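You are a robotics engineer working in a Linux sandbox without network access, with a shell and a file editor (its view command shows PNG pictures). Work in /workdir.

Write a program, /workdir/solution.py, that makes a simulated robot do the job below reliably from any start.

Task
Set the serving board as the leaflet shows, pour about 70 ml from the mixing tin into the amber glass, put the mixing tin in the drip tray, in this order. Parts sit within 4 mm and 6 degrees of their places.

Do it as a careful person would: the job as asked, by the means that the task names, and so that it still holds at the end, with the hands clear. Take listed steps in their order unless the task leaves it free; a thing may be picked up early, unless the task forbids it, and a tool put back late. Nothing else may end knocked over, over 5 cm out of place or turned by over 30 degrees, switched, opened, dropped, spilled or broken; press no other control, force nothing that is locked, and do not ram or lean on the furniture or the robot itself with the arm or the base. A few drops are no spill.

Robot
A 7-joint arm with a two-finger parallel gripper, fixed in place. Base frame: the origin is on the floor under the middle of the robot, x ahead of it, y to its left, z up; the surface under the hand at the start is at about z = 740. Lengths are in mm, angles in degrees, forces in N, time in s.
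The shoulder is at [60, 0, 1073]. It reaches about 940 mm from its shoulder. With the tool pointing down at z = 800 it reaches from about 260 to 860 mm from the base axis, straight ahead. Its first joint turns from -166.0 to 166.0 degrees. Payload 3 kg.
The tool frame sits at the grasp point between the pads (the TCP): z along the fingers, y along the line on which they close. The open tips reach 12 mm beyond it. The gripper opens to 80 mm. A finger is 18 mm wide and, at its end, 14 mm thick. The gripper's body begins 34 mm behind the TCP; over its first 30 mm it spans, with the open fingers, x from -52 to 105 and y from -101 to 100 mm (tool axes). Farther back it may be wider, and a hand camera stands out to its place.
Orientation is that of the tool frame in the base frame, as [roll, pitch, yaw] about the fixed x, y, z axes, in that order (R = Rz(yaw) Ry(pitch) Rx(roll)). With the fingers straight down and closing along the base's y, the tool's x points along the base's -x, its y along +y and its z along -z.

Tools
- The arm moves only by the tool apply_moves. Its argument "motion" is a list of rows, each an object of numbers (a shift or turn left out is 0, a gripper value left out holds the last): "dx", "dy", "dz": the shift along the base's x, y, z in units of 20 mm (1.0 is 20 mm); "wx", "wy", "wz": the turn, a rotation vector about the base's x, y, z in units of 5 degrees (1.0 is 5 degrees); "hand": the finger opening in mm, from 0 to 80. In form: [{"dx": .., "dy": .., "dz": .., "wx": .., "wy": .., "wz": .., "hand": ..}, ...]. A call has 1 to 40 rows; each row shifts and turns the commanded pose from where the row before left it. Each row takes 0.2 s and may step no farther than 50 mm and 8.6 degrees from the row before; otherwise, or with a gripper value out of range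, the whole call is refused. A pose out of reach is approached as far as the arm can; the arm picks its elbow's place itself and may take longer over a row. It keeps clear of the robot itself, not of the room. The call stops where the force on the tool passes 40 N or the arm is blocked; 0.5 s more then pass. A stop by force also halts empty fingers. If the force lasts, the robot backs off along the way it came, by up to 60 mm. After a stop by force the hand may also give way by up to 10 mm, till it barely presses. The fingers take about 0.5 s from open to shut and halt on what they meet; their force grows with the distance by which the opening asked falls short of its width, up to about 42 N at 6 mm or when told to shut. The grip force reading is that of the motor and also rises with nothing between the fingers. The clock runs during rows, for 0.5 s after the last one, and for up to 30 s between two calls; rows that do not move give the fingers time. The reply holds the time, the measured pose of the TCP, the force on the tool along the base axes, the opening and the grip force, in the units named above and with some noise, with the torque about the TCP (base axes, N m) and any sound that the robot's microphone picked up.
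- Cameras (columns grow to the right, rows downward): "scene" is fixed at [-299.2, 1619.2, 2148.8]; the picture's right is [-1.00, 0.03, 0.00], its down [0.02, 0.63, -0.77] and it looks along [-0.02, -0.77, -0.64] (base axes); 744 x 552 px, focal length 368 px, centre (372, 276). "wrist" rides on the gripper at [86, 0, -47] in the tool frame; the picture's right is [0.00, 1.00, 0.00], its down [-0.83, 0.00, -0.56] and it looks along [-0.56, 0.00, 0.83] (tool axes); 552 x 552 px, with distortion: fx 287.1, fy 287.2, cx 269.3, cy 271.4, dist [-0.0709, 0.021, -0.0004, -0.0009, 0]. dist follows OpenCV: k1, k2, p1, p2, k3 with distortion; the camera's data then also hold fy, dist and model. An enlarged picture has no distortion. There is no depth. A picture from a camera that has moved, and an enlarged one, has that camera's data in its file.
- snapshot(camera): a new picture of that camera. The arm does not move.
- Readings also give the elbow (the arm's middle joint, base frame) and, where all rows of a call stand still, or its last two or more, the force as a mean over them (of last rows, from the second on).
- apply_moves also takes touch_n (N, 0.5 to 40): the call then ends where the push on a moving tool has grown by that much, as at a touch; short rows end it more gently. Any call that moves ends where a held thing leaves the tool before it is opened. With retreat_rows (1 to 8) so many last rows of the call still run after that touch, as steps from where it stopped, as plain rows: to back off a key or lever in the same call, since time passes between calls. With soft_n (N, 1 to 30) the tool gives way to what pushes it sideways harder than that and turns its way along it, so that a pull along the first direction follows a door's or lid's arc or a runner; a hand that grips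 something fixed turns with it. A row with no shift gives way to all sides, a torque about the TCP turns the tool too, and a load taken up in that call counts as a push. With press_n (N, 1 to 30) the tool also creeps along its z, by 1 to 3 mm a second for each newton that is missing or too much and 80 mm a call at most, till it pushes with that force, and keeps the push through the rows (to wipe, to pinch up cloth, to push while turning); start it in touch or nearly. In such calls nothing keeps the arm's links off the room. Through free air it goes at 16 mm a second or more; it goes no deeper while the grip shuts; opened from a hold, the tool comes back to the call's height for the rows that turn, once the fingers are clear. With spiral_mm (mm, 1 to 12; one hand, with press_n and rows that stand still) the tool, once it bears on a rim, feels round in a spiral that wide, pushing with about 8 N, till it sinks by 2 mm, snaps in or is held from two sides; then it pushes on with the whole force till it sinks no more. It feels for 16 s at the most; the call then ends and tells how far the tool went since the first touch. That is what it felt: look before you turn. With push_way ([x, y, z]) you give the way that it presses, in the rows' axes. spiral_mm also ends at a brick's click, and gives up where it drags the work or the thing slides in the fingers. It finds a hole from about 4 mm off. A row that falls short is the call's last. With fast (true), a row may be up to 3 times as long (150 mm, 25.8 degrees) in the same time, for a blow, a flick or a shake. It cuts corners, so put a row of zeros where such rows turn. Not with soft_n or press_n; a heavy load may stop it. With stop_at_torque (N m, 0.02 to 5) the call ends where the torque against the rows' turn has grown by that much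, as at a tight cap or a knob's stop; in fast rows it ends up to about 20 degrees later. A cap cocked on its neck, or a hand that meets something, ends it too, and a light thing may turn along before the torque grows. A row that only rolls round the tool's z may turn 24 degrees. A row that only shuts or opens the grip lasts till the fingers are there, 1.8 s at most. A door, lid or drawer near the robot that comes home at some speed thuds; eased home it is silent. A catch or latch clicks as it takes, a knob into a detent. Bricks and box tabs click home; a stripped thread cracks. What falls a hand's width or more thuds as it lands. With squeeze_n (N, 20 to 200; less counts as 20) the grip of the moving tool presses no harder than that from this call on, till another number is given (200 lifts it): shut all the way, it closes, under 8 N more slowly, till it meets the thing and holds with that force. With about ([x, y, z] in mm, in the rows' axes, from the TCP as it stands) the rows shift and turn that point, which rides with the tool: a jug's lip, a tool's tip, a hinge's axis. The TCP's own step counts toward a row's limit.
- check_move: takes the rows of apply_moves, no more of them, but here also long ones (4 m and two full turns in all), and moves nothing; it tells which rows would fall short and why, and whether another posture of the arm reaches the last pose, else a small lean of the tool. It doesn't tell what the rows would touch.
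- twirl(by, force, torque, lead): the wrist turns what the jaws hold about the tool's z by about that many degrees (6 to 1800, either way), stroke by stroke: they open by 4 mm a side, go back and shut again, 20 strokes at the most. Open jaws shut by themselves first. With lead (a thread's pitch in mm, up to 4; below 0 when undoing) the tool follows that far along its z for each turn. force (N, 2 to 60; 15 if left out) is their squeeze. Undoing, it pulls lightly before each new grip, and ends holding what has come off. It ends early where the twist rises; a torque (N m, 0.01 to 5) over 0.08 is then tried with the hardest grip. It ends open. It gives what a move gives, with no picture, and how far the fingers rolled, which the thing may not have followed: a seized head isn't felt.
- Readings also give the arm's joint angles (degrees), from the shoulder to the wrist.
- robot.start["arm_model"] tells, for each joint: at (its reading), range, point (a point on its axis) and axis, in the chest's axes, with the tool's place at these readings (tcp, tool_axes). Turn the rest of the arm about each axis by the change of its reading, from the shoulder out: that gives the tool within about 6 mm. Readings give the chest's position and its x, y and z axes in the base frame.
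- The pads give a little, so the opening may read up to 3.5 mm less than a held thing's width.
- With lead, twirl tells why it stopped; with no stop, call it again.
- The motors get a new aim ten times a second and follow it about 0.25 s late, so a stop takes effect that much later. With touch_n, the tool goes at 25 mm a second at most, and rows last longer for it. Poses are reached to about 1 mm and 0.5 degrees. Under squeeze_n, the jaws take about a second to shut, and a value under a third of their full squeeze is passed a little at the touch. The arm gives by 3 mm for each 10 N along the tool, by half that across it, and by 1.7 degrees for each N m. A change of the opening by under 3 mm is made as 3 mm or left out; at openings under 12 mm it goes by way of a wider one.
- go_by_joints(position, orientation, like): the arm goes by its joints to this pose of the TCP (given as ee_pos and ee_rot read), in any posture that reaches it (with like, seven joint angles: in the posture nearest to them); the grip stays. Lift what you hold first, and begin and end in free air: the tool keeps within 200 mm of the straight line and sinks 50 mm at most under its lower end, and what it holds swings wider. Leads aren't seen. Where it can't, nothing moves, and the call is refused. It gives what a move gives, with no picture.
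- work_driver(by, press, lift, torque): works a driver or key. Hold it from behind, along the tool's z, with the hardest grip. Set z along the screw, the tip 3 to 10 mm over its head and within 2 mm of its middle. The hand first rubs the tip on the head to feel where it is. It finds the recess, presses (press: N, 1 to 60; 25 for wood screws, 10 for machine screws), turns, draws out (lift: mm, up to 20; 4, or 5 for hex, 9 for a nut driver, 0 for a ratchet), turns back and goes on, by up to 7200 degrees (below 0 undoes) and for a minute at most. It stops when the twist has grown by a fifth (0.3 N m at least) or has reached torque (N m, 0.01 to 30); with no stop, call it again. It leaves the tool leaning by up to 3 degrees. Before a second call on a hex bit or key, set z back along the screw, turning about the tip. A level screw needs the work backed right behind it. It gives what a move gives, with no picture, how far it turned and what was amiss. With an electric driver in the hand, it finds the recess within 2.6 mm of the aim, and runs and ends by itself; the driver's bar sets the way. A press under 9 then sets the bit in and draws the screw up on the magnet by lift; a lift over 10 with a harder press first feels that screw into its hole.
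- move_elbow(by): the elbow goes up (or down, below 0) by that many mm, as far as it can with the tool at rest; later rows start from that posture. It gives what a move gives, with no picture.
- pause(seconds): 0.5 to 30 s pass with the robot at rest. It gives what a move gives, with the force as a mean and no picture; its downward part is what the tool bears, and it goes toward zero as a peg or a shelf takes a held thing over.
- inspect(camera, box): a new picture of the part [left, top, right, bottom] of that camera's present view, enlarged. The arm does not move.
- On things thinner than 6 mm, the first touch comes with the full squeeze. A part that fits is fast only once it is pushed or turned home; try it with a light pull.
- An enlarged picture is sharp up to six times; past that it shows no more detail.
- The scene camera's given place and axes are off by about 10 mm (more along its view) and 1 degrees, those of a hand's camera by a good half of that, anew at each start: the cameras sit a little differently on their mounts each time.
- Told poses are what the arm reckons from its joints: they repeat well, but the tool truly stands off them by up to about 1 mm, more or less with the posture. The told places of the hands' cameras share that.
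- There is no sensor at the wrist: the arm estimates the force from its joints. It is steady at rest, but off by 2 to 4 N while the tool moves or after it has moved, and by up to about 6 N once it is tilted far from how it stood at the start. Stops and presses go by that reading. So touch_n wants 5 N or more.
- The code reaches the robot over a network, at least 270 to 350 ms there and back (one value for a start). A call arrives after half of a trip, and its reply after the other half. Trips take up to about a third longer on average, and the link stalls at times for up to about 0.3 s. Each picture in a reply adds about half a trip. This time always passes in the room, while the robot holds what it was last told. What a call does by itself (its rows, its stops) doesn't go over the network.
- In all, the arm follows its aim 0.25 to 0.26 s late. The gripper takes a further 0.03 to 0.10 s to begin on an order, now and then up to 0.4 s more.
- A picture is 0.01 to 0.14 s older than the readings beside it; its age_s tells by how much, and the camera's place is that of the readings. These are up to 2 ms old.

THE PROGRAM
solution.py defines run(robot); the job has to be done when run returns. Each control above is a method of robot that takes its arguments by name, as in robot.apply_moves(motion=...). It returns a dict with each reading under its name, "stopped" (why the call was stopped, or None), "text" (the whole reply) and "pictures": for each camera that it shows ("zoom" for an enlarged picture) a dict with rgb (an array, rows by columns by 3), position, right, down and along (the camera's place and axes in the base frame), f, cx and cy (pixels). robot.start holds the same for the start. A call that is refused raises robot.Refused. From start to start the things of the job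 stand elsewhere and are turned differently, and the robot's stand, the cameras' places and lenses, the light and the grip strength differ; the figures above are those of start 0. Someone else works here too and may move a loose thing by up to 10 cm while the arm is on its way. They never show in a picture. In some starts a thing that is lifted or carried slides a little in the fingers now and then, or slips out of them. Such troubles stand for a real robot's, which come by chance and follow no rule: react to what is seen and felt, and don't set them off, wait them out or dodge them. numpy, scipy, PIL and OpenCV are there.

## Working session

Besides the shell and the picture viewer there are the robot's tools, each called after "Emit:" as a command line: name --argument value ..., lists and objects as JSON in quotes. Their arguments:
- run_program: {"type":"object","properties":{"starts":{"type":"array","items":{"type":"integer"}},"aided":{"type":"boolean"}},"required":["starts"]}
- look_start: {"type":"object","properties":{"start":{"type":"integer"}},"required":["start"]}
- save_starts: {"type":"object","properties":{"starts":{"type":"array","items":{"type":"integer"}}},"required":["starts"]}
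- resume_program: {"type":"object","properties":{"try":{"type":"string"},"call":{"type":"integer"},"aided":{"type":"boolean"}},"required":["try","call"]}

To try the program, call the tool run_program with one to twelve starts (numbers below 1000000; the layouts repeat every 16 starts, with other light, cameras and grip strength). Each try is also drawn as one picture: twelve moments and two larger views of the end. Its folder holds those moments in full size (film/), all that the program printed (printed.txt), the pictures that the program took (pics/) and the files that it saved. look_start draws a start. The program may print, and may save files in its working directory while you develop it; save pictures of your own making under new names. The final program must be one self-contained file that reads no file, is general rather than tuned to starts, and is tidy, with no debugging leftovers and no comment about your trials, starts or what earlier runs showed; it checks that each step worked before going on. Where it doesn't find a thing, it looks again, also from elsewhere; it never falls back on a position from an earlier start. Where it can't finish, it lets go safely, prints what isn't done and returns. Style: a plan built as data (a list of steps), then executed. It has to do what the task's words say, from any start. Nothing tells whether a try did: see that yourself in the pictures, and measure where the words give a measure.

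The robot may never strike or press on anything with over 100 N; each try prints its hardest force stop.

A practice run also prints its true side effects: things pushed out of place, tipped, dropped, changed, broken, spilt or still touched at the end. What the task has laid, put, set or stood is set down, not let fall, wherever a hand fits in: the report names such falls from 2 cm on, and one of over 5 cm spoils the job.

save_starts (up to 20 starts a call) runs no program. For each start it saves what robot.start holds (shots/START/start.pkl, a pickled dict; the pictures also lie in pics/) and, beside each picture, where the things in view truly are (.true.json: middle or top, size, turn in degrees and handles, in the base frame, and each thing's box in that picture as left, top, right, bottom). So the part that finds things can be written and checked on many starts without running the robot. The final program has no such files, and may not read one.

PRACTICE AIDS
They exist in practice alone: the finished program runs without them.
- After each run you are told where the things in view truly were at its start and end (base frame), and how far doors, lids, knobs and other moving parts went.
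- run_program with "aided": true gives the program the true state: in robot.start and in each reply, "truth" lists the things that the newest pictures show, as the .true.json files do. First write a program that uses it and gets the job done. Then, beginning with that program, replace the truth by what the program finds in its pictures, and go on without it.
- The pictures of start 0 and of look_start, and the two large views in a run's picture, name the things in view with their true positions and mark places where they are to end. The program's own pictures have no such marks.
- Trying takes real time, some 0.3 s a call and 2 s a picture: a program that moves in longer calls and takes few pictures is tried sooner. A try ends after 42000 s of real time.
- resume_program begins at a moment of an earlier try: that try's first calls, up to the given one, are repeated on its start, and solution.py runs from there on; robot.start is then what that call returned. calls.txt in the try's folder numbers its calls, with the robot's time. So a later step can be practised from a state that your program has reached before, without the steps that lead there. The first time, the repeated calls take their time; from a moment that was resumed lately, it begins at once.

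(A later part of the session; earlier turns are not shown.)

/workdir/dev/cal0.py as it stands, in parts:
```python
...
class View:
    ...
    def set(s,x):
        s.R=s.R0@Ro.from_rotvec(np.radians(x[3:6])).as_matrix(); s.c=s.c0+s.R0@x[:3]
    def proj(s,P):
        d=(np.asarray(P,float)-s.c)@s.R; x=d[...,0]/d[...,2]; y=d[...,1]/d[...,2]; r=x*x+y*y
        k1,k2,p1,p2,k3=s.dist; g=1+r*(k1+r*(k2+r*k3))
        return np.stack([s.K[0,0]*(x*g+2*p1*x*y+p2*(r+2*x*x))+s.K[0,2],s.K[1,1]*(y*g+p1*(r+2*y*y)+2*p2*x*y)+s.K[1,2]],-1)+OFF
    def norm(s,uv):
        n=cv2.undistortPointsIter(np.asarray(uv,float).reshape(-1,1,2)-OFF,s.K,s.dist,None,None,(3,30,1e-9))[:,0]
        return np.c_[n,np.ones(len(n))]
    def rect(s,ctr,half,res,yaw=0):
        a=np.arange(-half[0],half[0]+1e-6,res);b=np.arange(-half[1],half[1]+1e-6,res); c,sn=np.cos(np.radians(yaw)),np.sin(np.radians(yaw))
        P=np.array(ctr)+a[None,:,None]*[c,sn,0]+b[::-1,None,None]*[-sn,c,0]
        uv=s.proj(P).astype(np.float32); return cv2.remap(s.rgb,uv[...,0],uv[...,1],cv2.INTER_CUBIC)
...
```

```bash
cd /workdir; cat > dev/meas.py <<'E'
import sys; sys.path.insert(0,'dev')
from cal0 import *
from PIL import Image
from scipy.ndimage import map_coordinates,gaussian_filter1d
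log=pickle.load(open('runs/004_start0/log.pkl','rb'))
X=np.array([5.35,-4.95,5.3,0.23,0.06,-0.47])
def V(i):
    v=View(list(log[i]['pictures'].values())[0]); v.set(X); return v
def prof(v,c,rs,ang):
    P=np.array(c)+rs[None,:,None]*np.stack([np.cos(ang),np.sin(ang),0*ang],-1)[:,None]
    uv=v.proj(P).astype(np.float32)
    return cv2.remap(v.rgb,uv[...,0],uv[...,1],cv2.INTER_LINEAR).astype(float)
def fit(vs,c,r,w=2.5,sign=0,arc=(0,360),freez=False):
    ang=np.radians(np.arange(arc[0],arc[1],4.)); c=np.array(c,float)
    for it in range(3):
        rays=[]
        for v in vs:
            rs=np.arange(r-w,r+w,0.1); p=gaussian_filter1d(prof(v,c,rs,ang),3,axis=1,order=1)
            g=np.linalg.norm(p,axis=2) if sign==0 else sign*p.sum(2)
            rr=rs[g.argmax(1)]; P=c+rr[:,None]*np.c_[np.cos(ang),np.sin(ang),0*ang]; rays.append((v.c,P-v.c))
        def res(x):
            z=x[3] if freez else c[2]
            return np.concatenate([np.linalg.norm((o+d*((z-o[2])/d[:,2:]))[:,:2]-x[:2],axis=1)-x[2] for o,d in rays])
        s=least_squares(res,[c[0],c[1],r,c[2]],loss='cauchy',f_scale=.3); c=np.array([s.x[0],s.x[1],s.x[3] if freez else c[2]]); r=s.x[2]
    return c,round(r,2),round(np.median(abs(s.fun)),2)
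if __name__=='__main__':
    B=np.array([634,179,764.]);u=np.array([np.cos(np.radians(-86)),np.sin(np.radians(-86)),0]);n=np.array([-u[1],u[0],0])
    for a,r in((-80,30),(20,30),(93,22)):
        c,r,e=fit([V(20),V(22)],B+a*u+5*n,r,4,1,freez=True); print('recess',c,r,e,(c-B)@u,(c-B)@n)
    print('tin outer',fit([V(24),V(26),V(28)],[564,-85,865],28,1.5,-1,freez=True))
    print('tin inner',fit([V(24)],[564,-85,865],27,1.5,1))
    for z in (780,790,800,810): print('liquid',fit([V(24)],[564,-85,z],24,3,1))
    ims=[V(20).rect(B,(150,65),0.25,-86),V(22).rect(B,(150,65),0.25,-86),V(22).rect(B-[0,0,12],(150,65),0.25,-86)]
    for im in ims:
        for k in range(0,im.shape[1],40): im[:6 if k%200 else 16,k]=255
        for k in range(20,im.shape[0],40): im[k,:6 if (k-60)%200 else 16]=255
    Image.fromarray(np.vstack(ims)).save('dev/v1.png')
    # side sections
    def side(v,c,h,half=40,res=.2):
        d=np.array(c)-v.c[:2]; d/=np.linalg.norm(d); t=np.array([d[1],-d[0],0])
        P=np.r_[c,0]+np.arange(-half,half,res)[None,:,None]*t+np.arange(740+h,715,-res)[:,None,None]*[0,0,1]
        uv=v.proj(P).astype(np.float32); im=cv2.remap(v.rgb,uv[...,0],uv[...,1],cv2.INTER_CUBIC)
        for k in range(0,im.shape[0],50): im[k,::4]=255
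        for k in range(0,im.shape[1],50): im[::4,k]=255
        return im
    Image.fromarray(np.hstack([side(V(26),[564,-85],160),side(V(30),[752,201],160),side(V(32),[755,392],160)])).save('dev/v2.png')
E
python3 dev/meas.py
```

```text
recess [638.268 258.766 762.749] 29.82 0.1 -79.27396000376595 9.822106358232775
recess [645.07  158.633 762.599] 29.8 0.19 21.089854838743474 9.621811675061975
recess [649.761  85.674 762.841] 22.91 0.1 94.1981529737153 9.21276135709526
tin outer (array([563.879, -85.907, 864.461]), np.float64(27.96), np.float64(0.1))
tin inner (array([563.874, -85.795, 865.   ]), np.float64(26.86), np.float64(0.1))
liquid (array([561.769, -86.399, 780.   ]), np.float64(24.14), np.float64(0.63))
liquid (array([564.02 , -86.406, 790.   ]), np.float64(25.42), np.float64(0.19))
liquid (array([563.822, -86.172, 800.   ]), np.float64(24.45), np.float64(0.21))
liquid (array([563.626, -85.936, 810.   ]), np.float64(23.48), np.float64(0.2))
```

View /workdir/dev/v1.png

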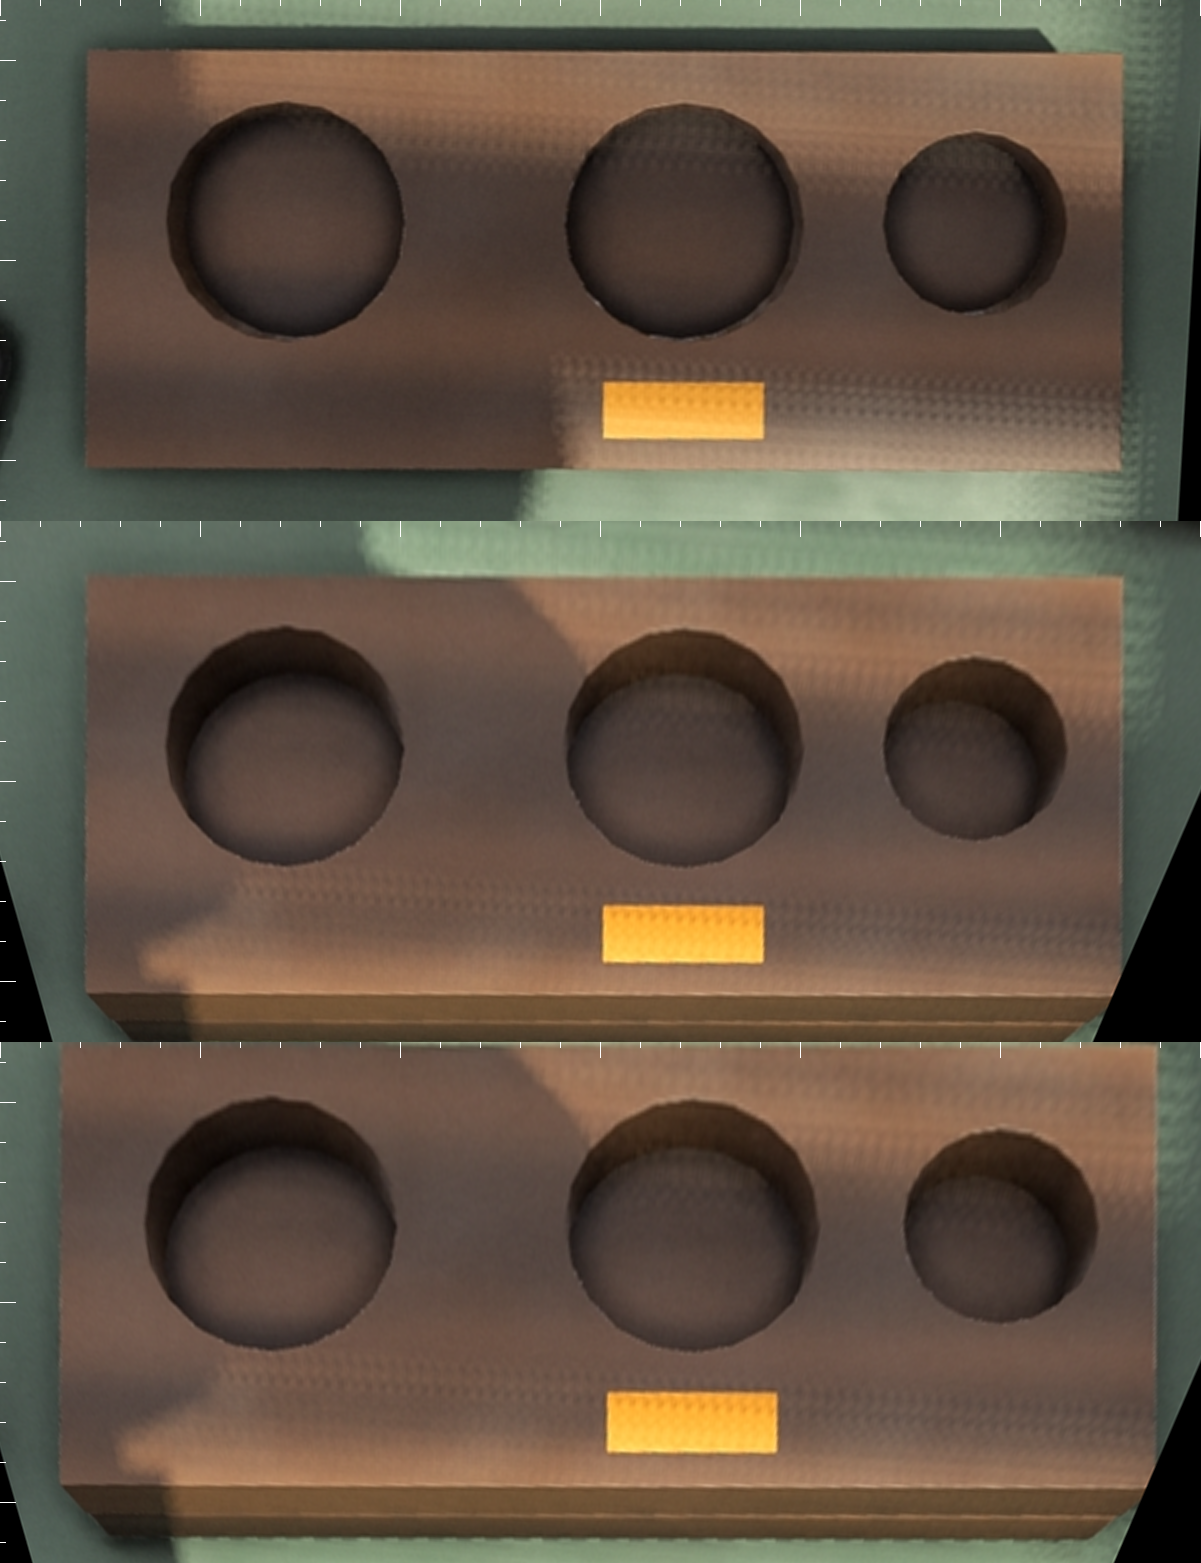

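View /workdir/dev/v2.png

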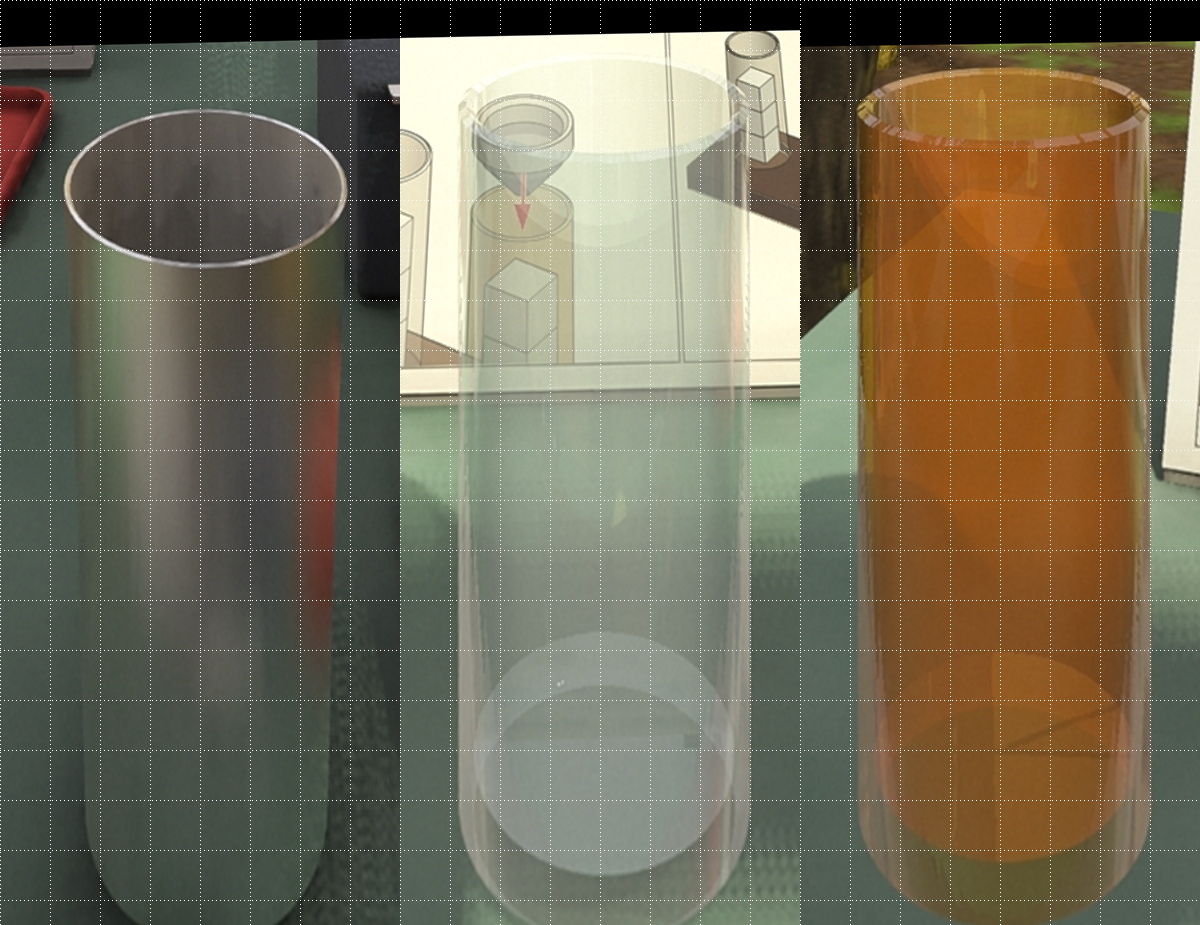

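```bash
cd /workdir; df -h . | tail -1
cat > solution.py <<'E'
import numpy as np, time, pickle
from scipy.spatial.transform import Rotation as Ro
def run(robot):
    log=[]
    c=robot.start['pictures']['scene']
    P=np.array([450,250,1100.]); a=P-c['position']; a/=np.linalg.norm(a)
    z=np.array([0,0,-1.]); z-=a*(z@a); z/=np.linalg.norm(z)
    for R in (np.array([np.cross(a,z),a,z]).T, np.array([a,np.cross(z,a),z]).T, np.array([-a,np.cross(z,-a),z]).T,np.array([np.cross(-a,z),-a,z]).T):
        try: r=robot.go_by_joints(position=list(map(float,P+z*50)),orientation=list(map(float,Ro.from_matrix(R).as_euler('xyz',degrees=True))))
        except robot.Refused as e: print(e); continue
        d=P-c['position']; zz=d@c['along']
        u=c['cx']+c['f']*(d@c['right'])/zz; v=c['cy']+c['f']*(d@c['down'])/zz; w=c['f']*160/zz
        log.append({**r,**robot.inspect(camera='scene',box=[int(u-w),int(v-w),int(u+w),int(v+w)])})
    pickle.dump(log,open('log.pkl','wb'))
    def tool(p):
        C=np.array([p['right'],p['down'],p['along']]).T
        Ct=np.array([[0,1,0],[-0.8268,0,-0.5625],[-0.5625,0,0.8268]]).T
        R=Ro.from_matrix(C@Ct.T); return np.round(p['position']-R.as_matrix()@[85.7,0,-46.6],2),np.round(R.as_euler('xyz',degrees=True),2)
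    def show(r,n): print(n,r['t'],r['ee_pos'],r['ee_rot'],r['contact_force'],r['opening'],r['stopped'])
    show(robot.go_by_joints(position=[550,200,1050],orientation=[180,0,180]),'go')
    for k in range(2): print(tool(robot.snapshot(camera='wrist')['pictures']['wrist']))
    for k in range(3): show(robot.pause(seconds=.5),'pause')
    for m in ([{'dx':2.5}]*2,[{'dx':.025}],[{'dx':.025}],[{'dy':-.025}],[{'wz':1.5}]*4,[{'dz':-1}]*3+[{}]*2,[{'wy':1.5}]*4,[{'hand':40}],[{'hand':0}],[{'hand':80}]):
        show(robot.apply_moves(motion=m),str(m[0]))
        print('   ',tool(robot.snapshot(camera='wrist')['pictures']['wrist']))
    print(robot.check_move(motion=[{'dx':1}])['text'],robot.check_move(motion=[{'dx':1}]).keys())
    print(robot.pause(seconds=.5).keys(),robot.apply_moves(motion=[{}]).keys())
E
```

```text
/dev/vda        252G  1.5G   80G   2% /
```

Emit:
run_program --starts '[0]'

```text
start 0: the program ran to its end; ended at 50 s after 38 calls; force stops 0; side effects: none; picture: runs/005_start0/film.png
truly, at the start (base frame, mm): serving board middle [634.0, 179.0, 752.0], turned -86.0 degrees; amber glass middle [755.0, 392.0, 810.0], turned -177.0 degrees; soda glass middle [752.0, 201.0, 810.0], turned -73.0 degrees; ice block middle [478.0, 461.0, 758.0], turned -104.0 degrees; ice block middle [463.0, 403.0, 758.0], turned -104.0 degrees; ice block middle [536.0, 447.0, 758.0], turned -104.0 degrees; ice block middle [522.0, 389.0, 758.0], turned -104.0 degrees; ice block middle [594.0, 433.0, 758.0], turned -104.0 degrees; ice block middle [580.0, 374.0, 758.0], turned -104.0 degrees; cone strainer middle [482.0, -71.0, 758.0], turned 7.0 degrees; garnish lime middle [449.0, 139.0, 752.0], turned 168.0 degrees; mixing tin middle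 [564.0, -85.0, 803.0], turned 4.0 degrees; serve drips top [797.0, 37.0, 744.0], turned 173.0 degrees
truly, at the end (base frame, mm): serving board middle [634.0, 179.0, 752.0], turned -86.0 degrees; amber glass middle [755.0, 392.0, 810.0], turned -177.0 degrees; soda glass middle [752.0, 201.0, 810.0], turned -73.0 degrees; ice block middle [478.0, 461.0, 758.0], turned -104.0 degrees; ice block middle [463.0, 403.0, 758.0], turned -104.0 degrees; ice block middle [536.0, 447.0, 758.0], turned -104.0 degrees; ice block middle [522.0, 389.0, 758.0], turned -104.0 degrees; ice block middle [594.0, 433.0, 758.0], turned -104.0 degrees; ice block middle [580.0, 374.0, 758.0], turned -104.0 degrees; cone strainer middle [482.0, -71.0, 758.0], turned 7.0 degrees; garnish lime middle [449.0, 139.0, 752.0], turned 168.0 degrees; mixing tin middle [564.0, -85.0, 803.0], turned 4.0 degrees; serve drips top [797.0, 37.0, 744.0], turned 173.0 degrees; drip tray middle [797.0, 37.0, 746.0], turned 173.0 degrees; ice tray middle [529.0, 418.0, 744.0], turned -104.0 degrees; leaflet middle [973.0, 175.0, 873.0], turned -89.0 degrees
use 22.7 [549.8, 200.0, 1049.9] [179.9, -0.1, 180.0] [0.2, 0.1, -1.4] 79.9 None
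pause 24.1 [549.8, 200.0, 1049.9] [179.9, -0.1, 180.0] [0.2, 0.2, -1.4] 79.9 None
pause 25.5 [549.8, 200.0, 1049.9] [179.9, -0.1, 180.0] [0.2, 0.1, -1.4] 79.9 None
{'dx': 2.5} 27.6 [649.6, 199.6, 1050.0] [179.9, -0.1, 180.0] [0.3, -0.3, 0.3] 79.9 None
    (array([ 649.55,  198.96, 1050.1 ]), array([ 1.7993e+02, -7.0000e-02,  1.7994e+02]))
{'dx': 0.025} 29.3 [649.6, 199.6, 1050.0] [179.9, -0.1, 180.0] [0.3, -0.3, 0.3] 79.9 None
    (array([ 649.64,  199.18, 1051.19]), array([ 1.7992e+02, -7.0000e-02,  1.7995e+02]))
{'dx': 0.025} 31.0 [650.6, 199.6, 1050.8] [179.9, -0.1, 180.0] [1.0, -0.1, -0.1] 79.9 None
    (array([ 650.64,  199.1 , 1050.99]), array([ 1.7992e+02, -7.0000e-02,  1.7996e+02]))
{'dy': -0.025} 33.4 [650.7, 199.5, 1050.0] [179.9, -0.1, 180.0] [0.5, -1.6, 1.7] 79.9 None
    (array([ 650.44,  199.29, 1049.89]), array([ 1.7994e+02, -7.0000e-02,  1.7996e+02]))
{'wz': 1.5} 35.6 [650.7, 199.8, 1050.2] [179.8, -0.2, -150.0] [-1.2, -1.9, -0.1] 79.9 None
    (array([ 650.41,  199.64, 1049.99]), array([ 1.7989e+02, -1.4000e-01, -1.5018e+02]))
{'dz': -1} 38.1 [651.1, 199.9, 989.9] [179.8, -0.2, -150.2] [-0.7, -1.5, 2.6] 79.9 None
    (array([650.93, 199.4 , 989.9 ]), array([ 1.7992e+02, -1.4000e-01, -1.5019e+02]))
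{'wy': 1.5} 40.5 [651.2, 199.7, 990.5] [163.9, -25.3, -146.5] [-0.6, 0.3, -0.5] 79.9 None
    (array([651.26, 198.92, 989.77]), array([ 163.99,  -25.4 , -146.52]))
{'hand': 40} 42.3 [650.8, 199.5, 990.1] [163.9, -25.4, -146.5] [0.7, -1.3, -0.4] 40.0 None
    (array([651.25, 199.01, 989.66]), array([ 163.99,  -25.41, -146.53]))
{'hand': 0} 44.2 [650.8, 199.5, 990.1] [163.9, -25.4, -146.5] [0.7, -1.3, -0.4] 0.0 None
    (array([651.24, 199.01, 989.66]), array([ 163.99,  -25.42, -146.53]))
{'hand': 80} 46.3 [650.8, 199.5, 990.0] [163.9, -25.4, -146.5] [0.7, -1.3, -0.4] 79.7 None
    (array([651.25, 199.01, 989.66]), array([ 163.99,  -25.41, -146.53]))
every row is in reach dict_keys(['stopped', 'text', 'every row is in reach', 'pictures'])
dict_keys(['stopped', 'text', 't', 'ee_pos', 'ee_rot', 'contact_force', 'mean force', 'ft_torque', 'opening', 'gripper_force', 'joint angles', 'elbow', 'chest position', 'chest axes', 'pictures']) dict_keys(['stopped', 'text', 't', 'ee_pos', 'ee_rot', 'contact_force', 'mean force', 'ft_torque', 'opening', 'gripper_force', 'joint angles', 'elbow', "joints allow a turn about the tool's z of", 'chest position', 'chest axes', 'pictures'])
```

```bash
cd /workdir; head -5 runs/005_start0/printed.txt | cut -c1-200; cat > dev/hand.py <<'E'
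import sys; sys.path.insert(0,'dev')
from cal0 import *
from PIL import Image
log=pickle.load(open('runs/005_start0/log.pkl','rb'))
ims=[]
for r in log:
    v=View(r['pictures']['zoom']); R=Ro.from_euler('xyz',r['ee_rot'],degrees=True).as_matrix(); p=np.array(r['ee_pos'])
    ax=0 if abs(R[:,0]@v.R[:,2])<.5 else 1
    P=p+np.arange(-150,150,.4)[None,:,None]*R[:,ax]+np.arange(-200,60,.4)[:,None,None]*R[:,2]
    uv=v.proj(P).astype(np.float32); im=cv2.remap(v.rgb,uv[...,0],uv[...,1],cv2.INTER_CUBIC)
    im[::50,::4]=(255,0,0); im[::4,25::50]=(255,0,0); ims.append(im); print(ax)
while len(ims)<4: ims.append(0*ims[0])
Image.fromarray(np.vstack([np.hstack(ims[:2]),np.hstack(ims[2:])])).save('dev/v1.png')
E
python3 dev/hand.py
```

```text
go 20.1 [550.1, 199.6, 1049.7] [179.9, -0.2, 179.9] [0.3, 0.1, -1.4] 79.9 None
(array([ 549.83,  199.63, 1049.68]), array([ 1.7995e+02, -8.0000e-02,  1.7993e+02]))
(array([ 549.74,  199.68, 1049.78]), array([ 1.7993e+02, -8.0000e-02,  1.7995e+02]))
pause 22.7 [549.8, 200.0, 1049.9] [179.9, -0.1, 180.0] [0.2, 0.1, -1.4] 79.9 None
pause 24.1 [549.8, 200.0, 1049.9] [179.9, -0.1, 180.0] [0.2, 0.2, -1.4] 79.9 None
0
1
1
0
```

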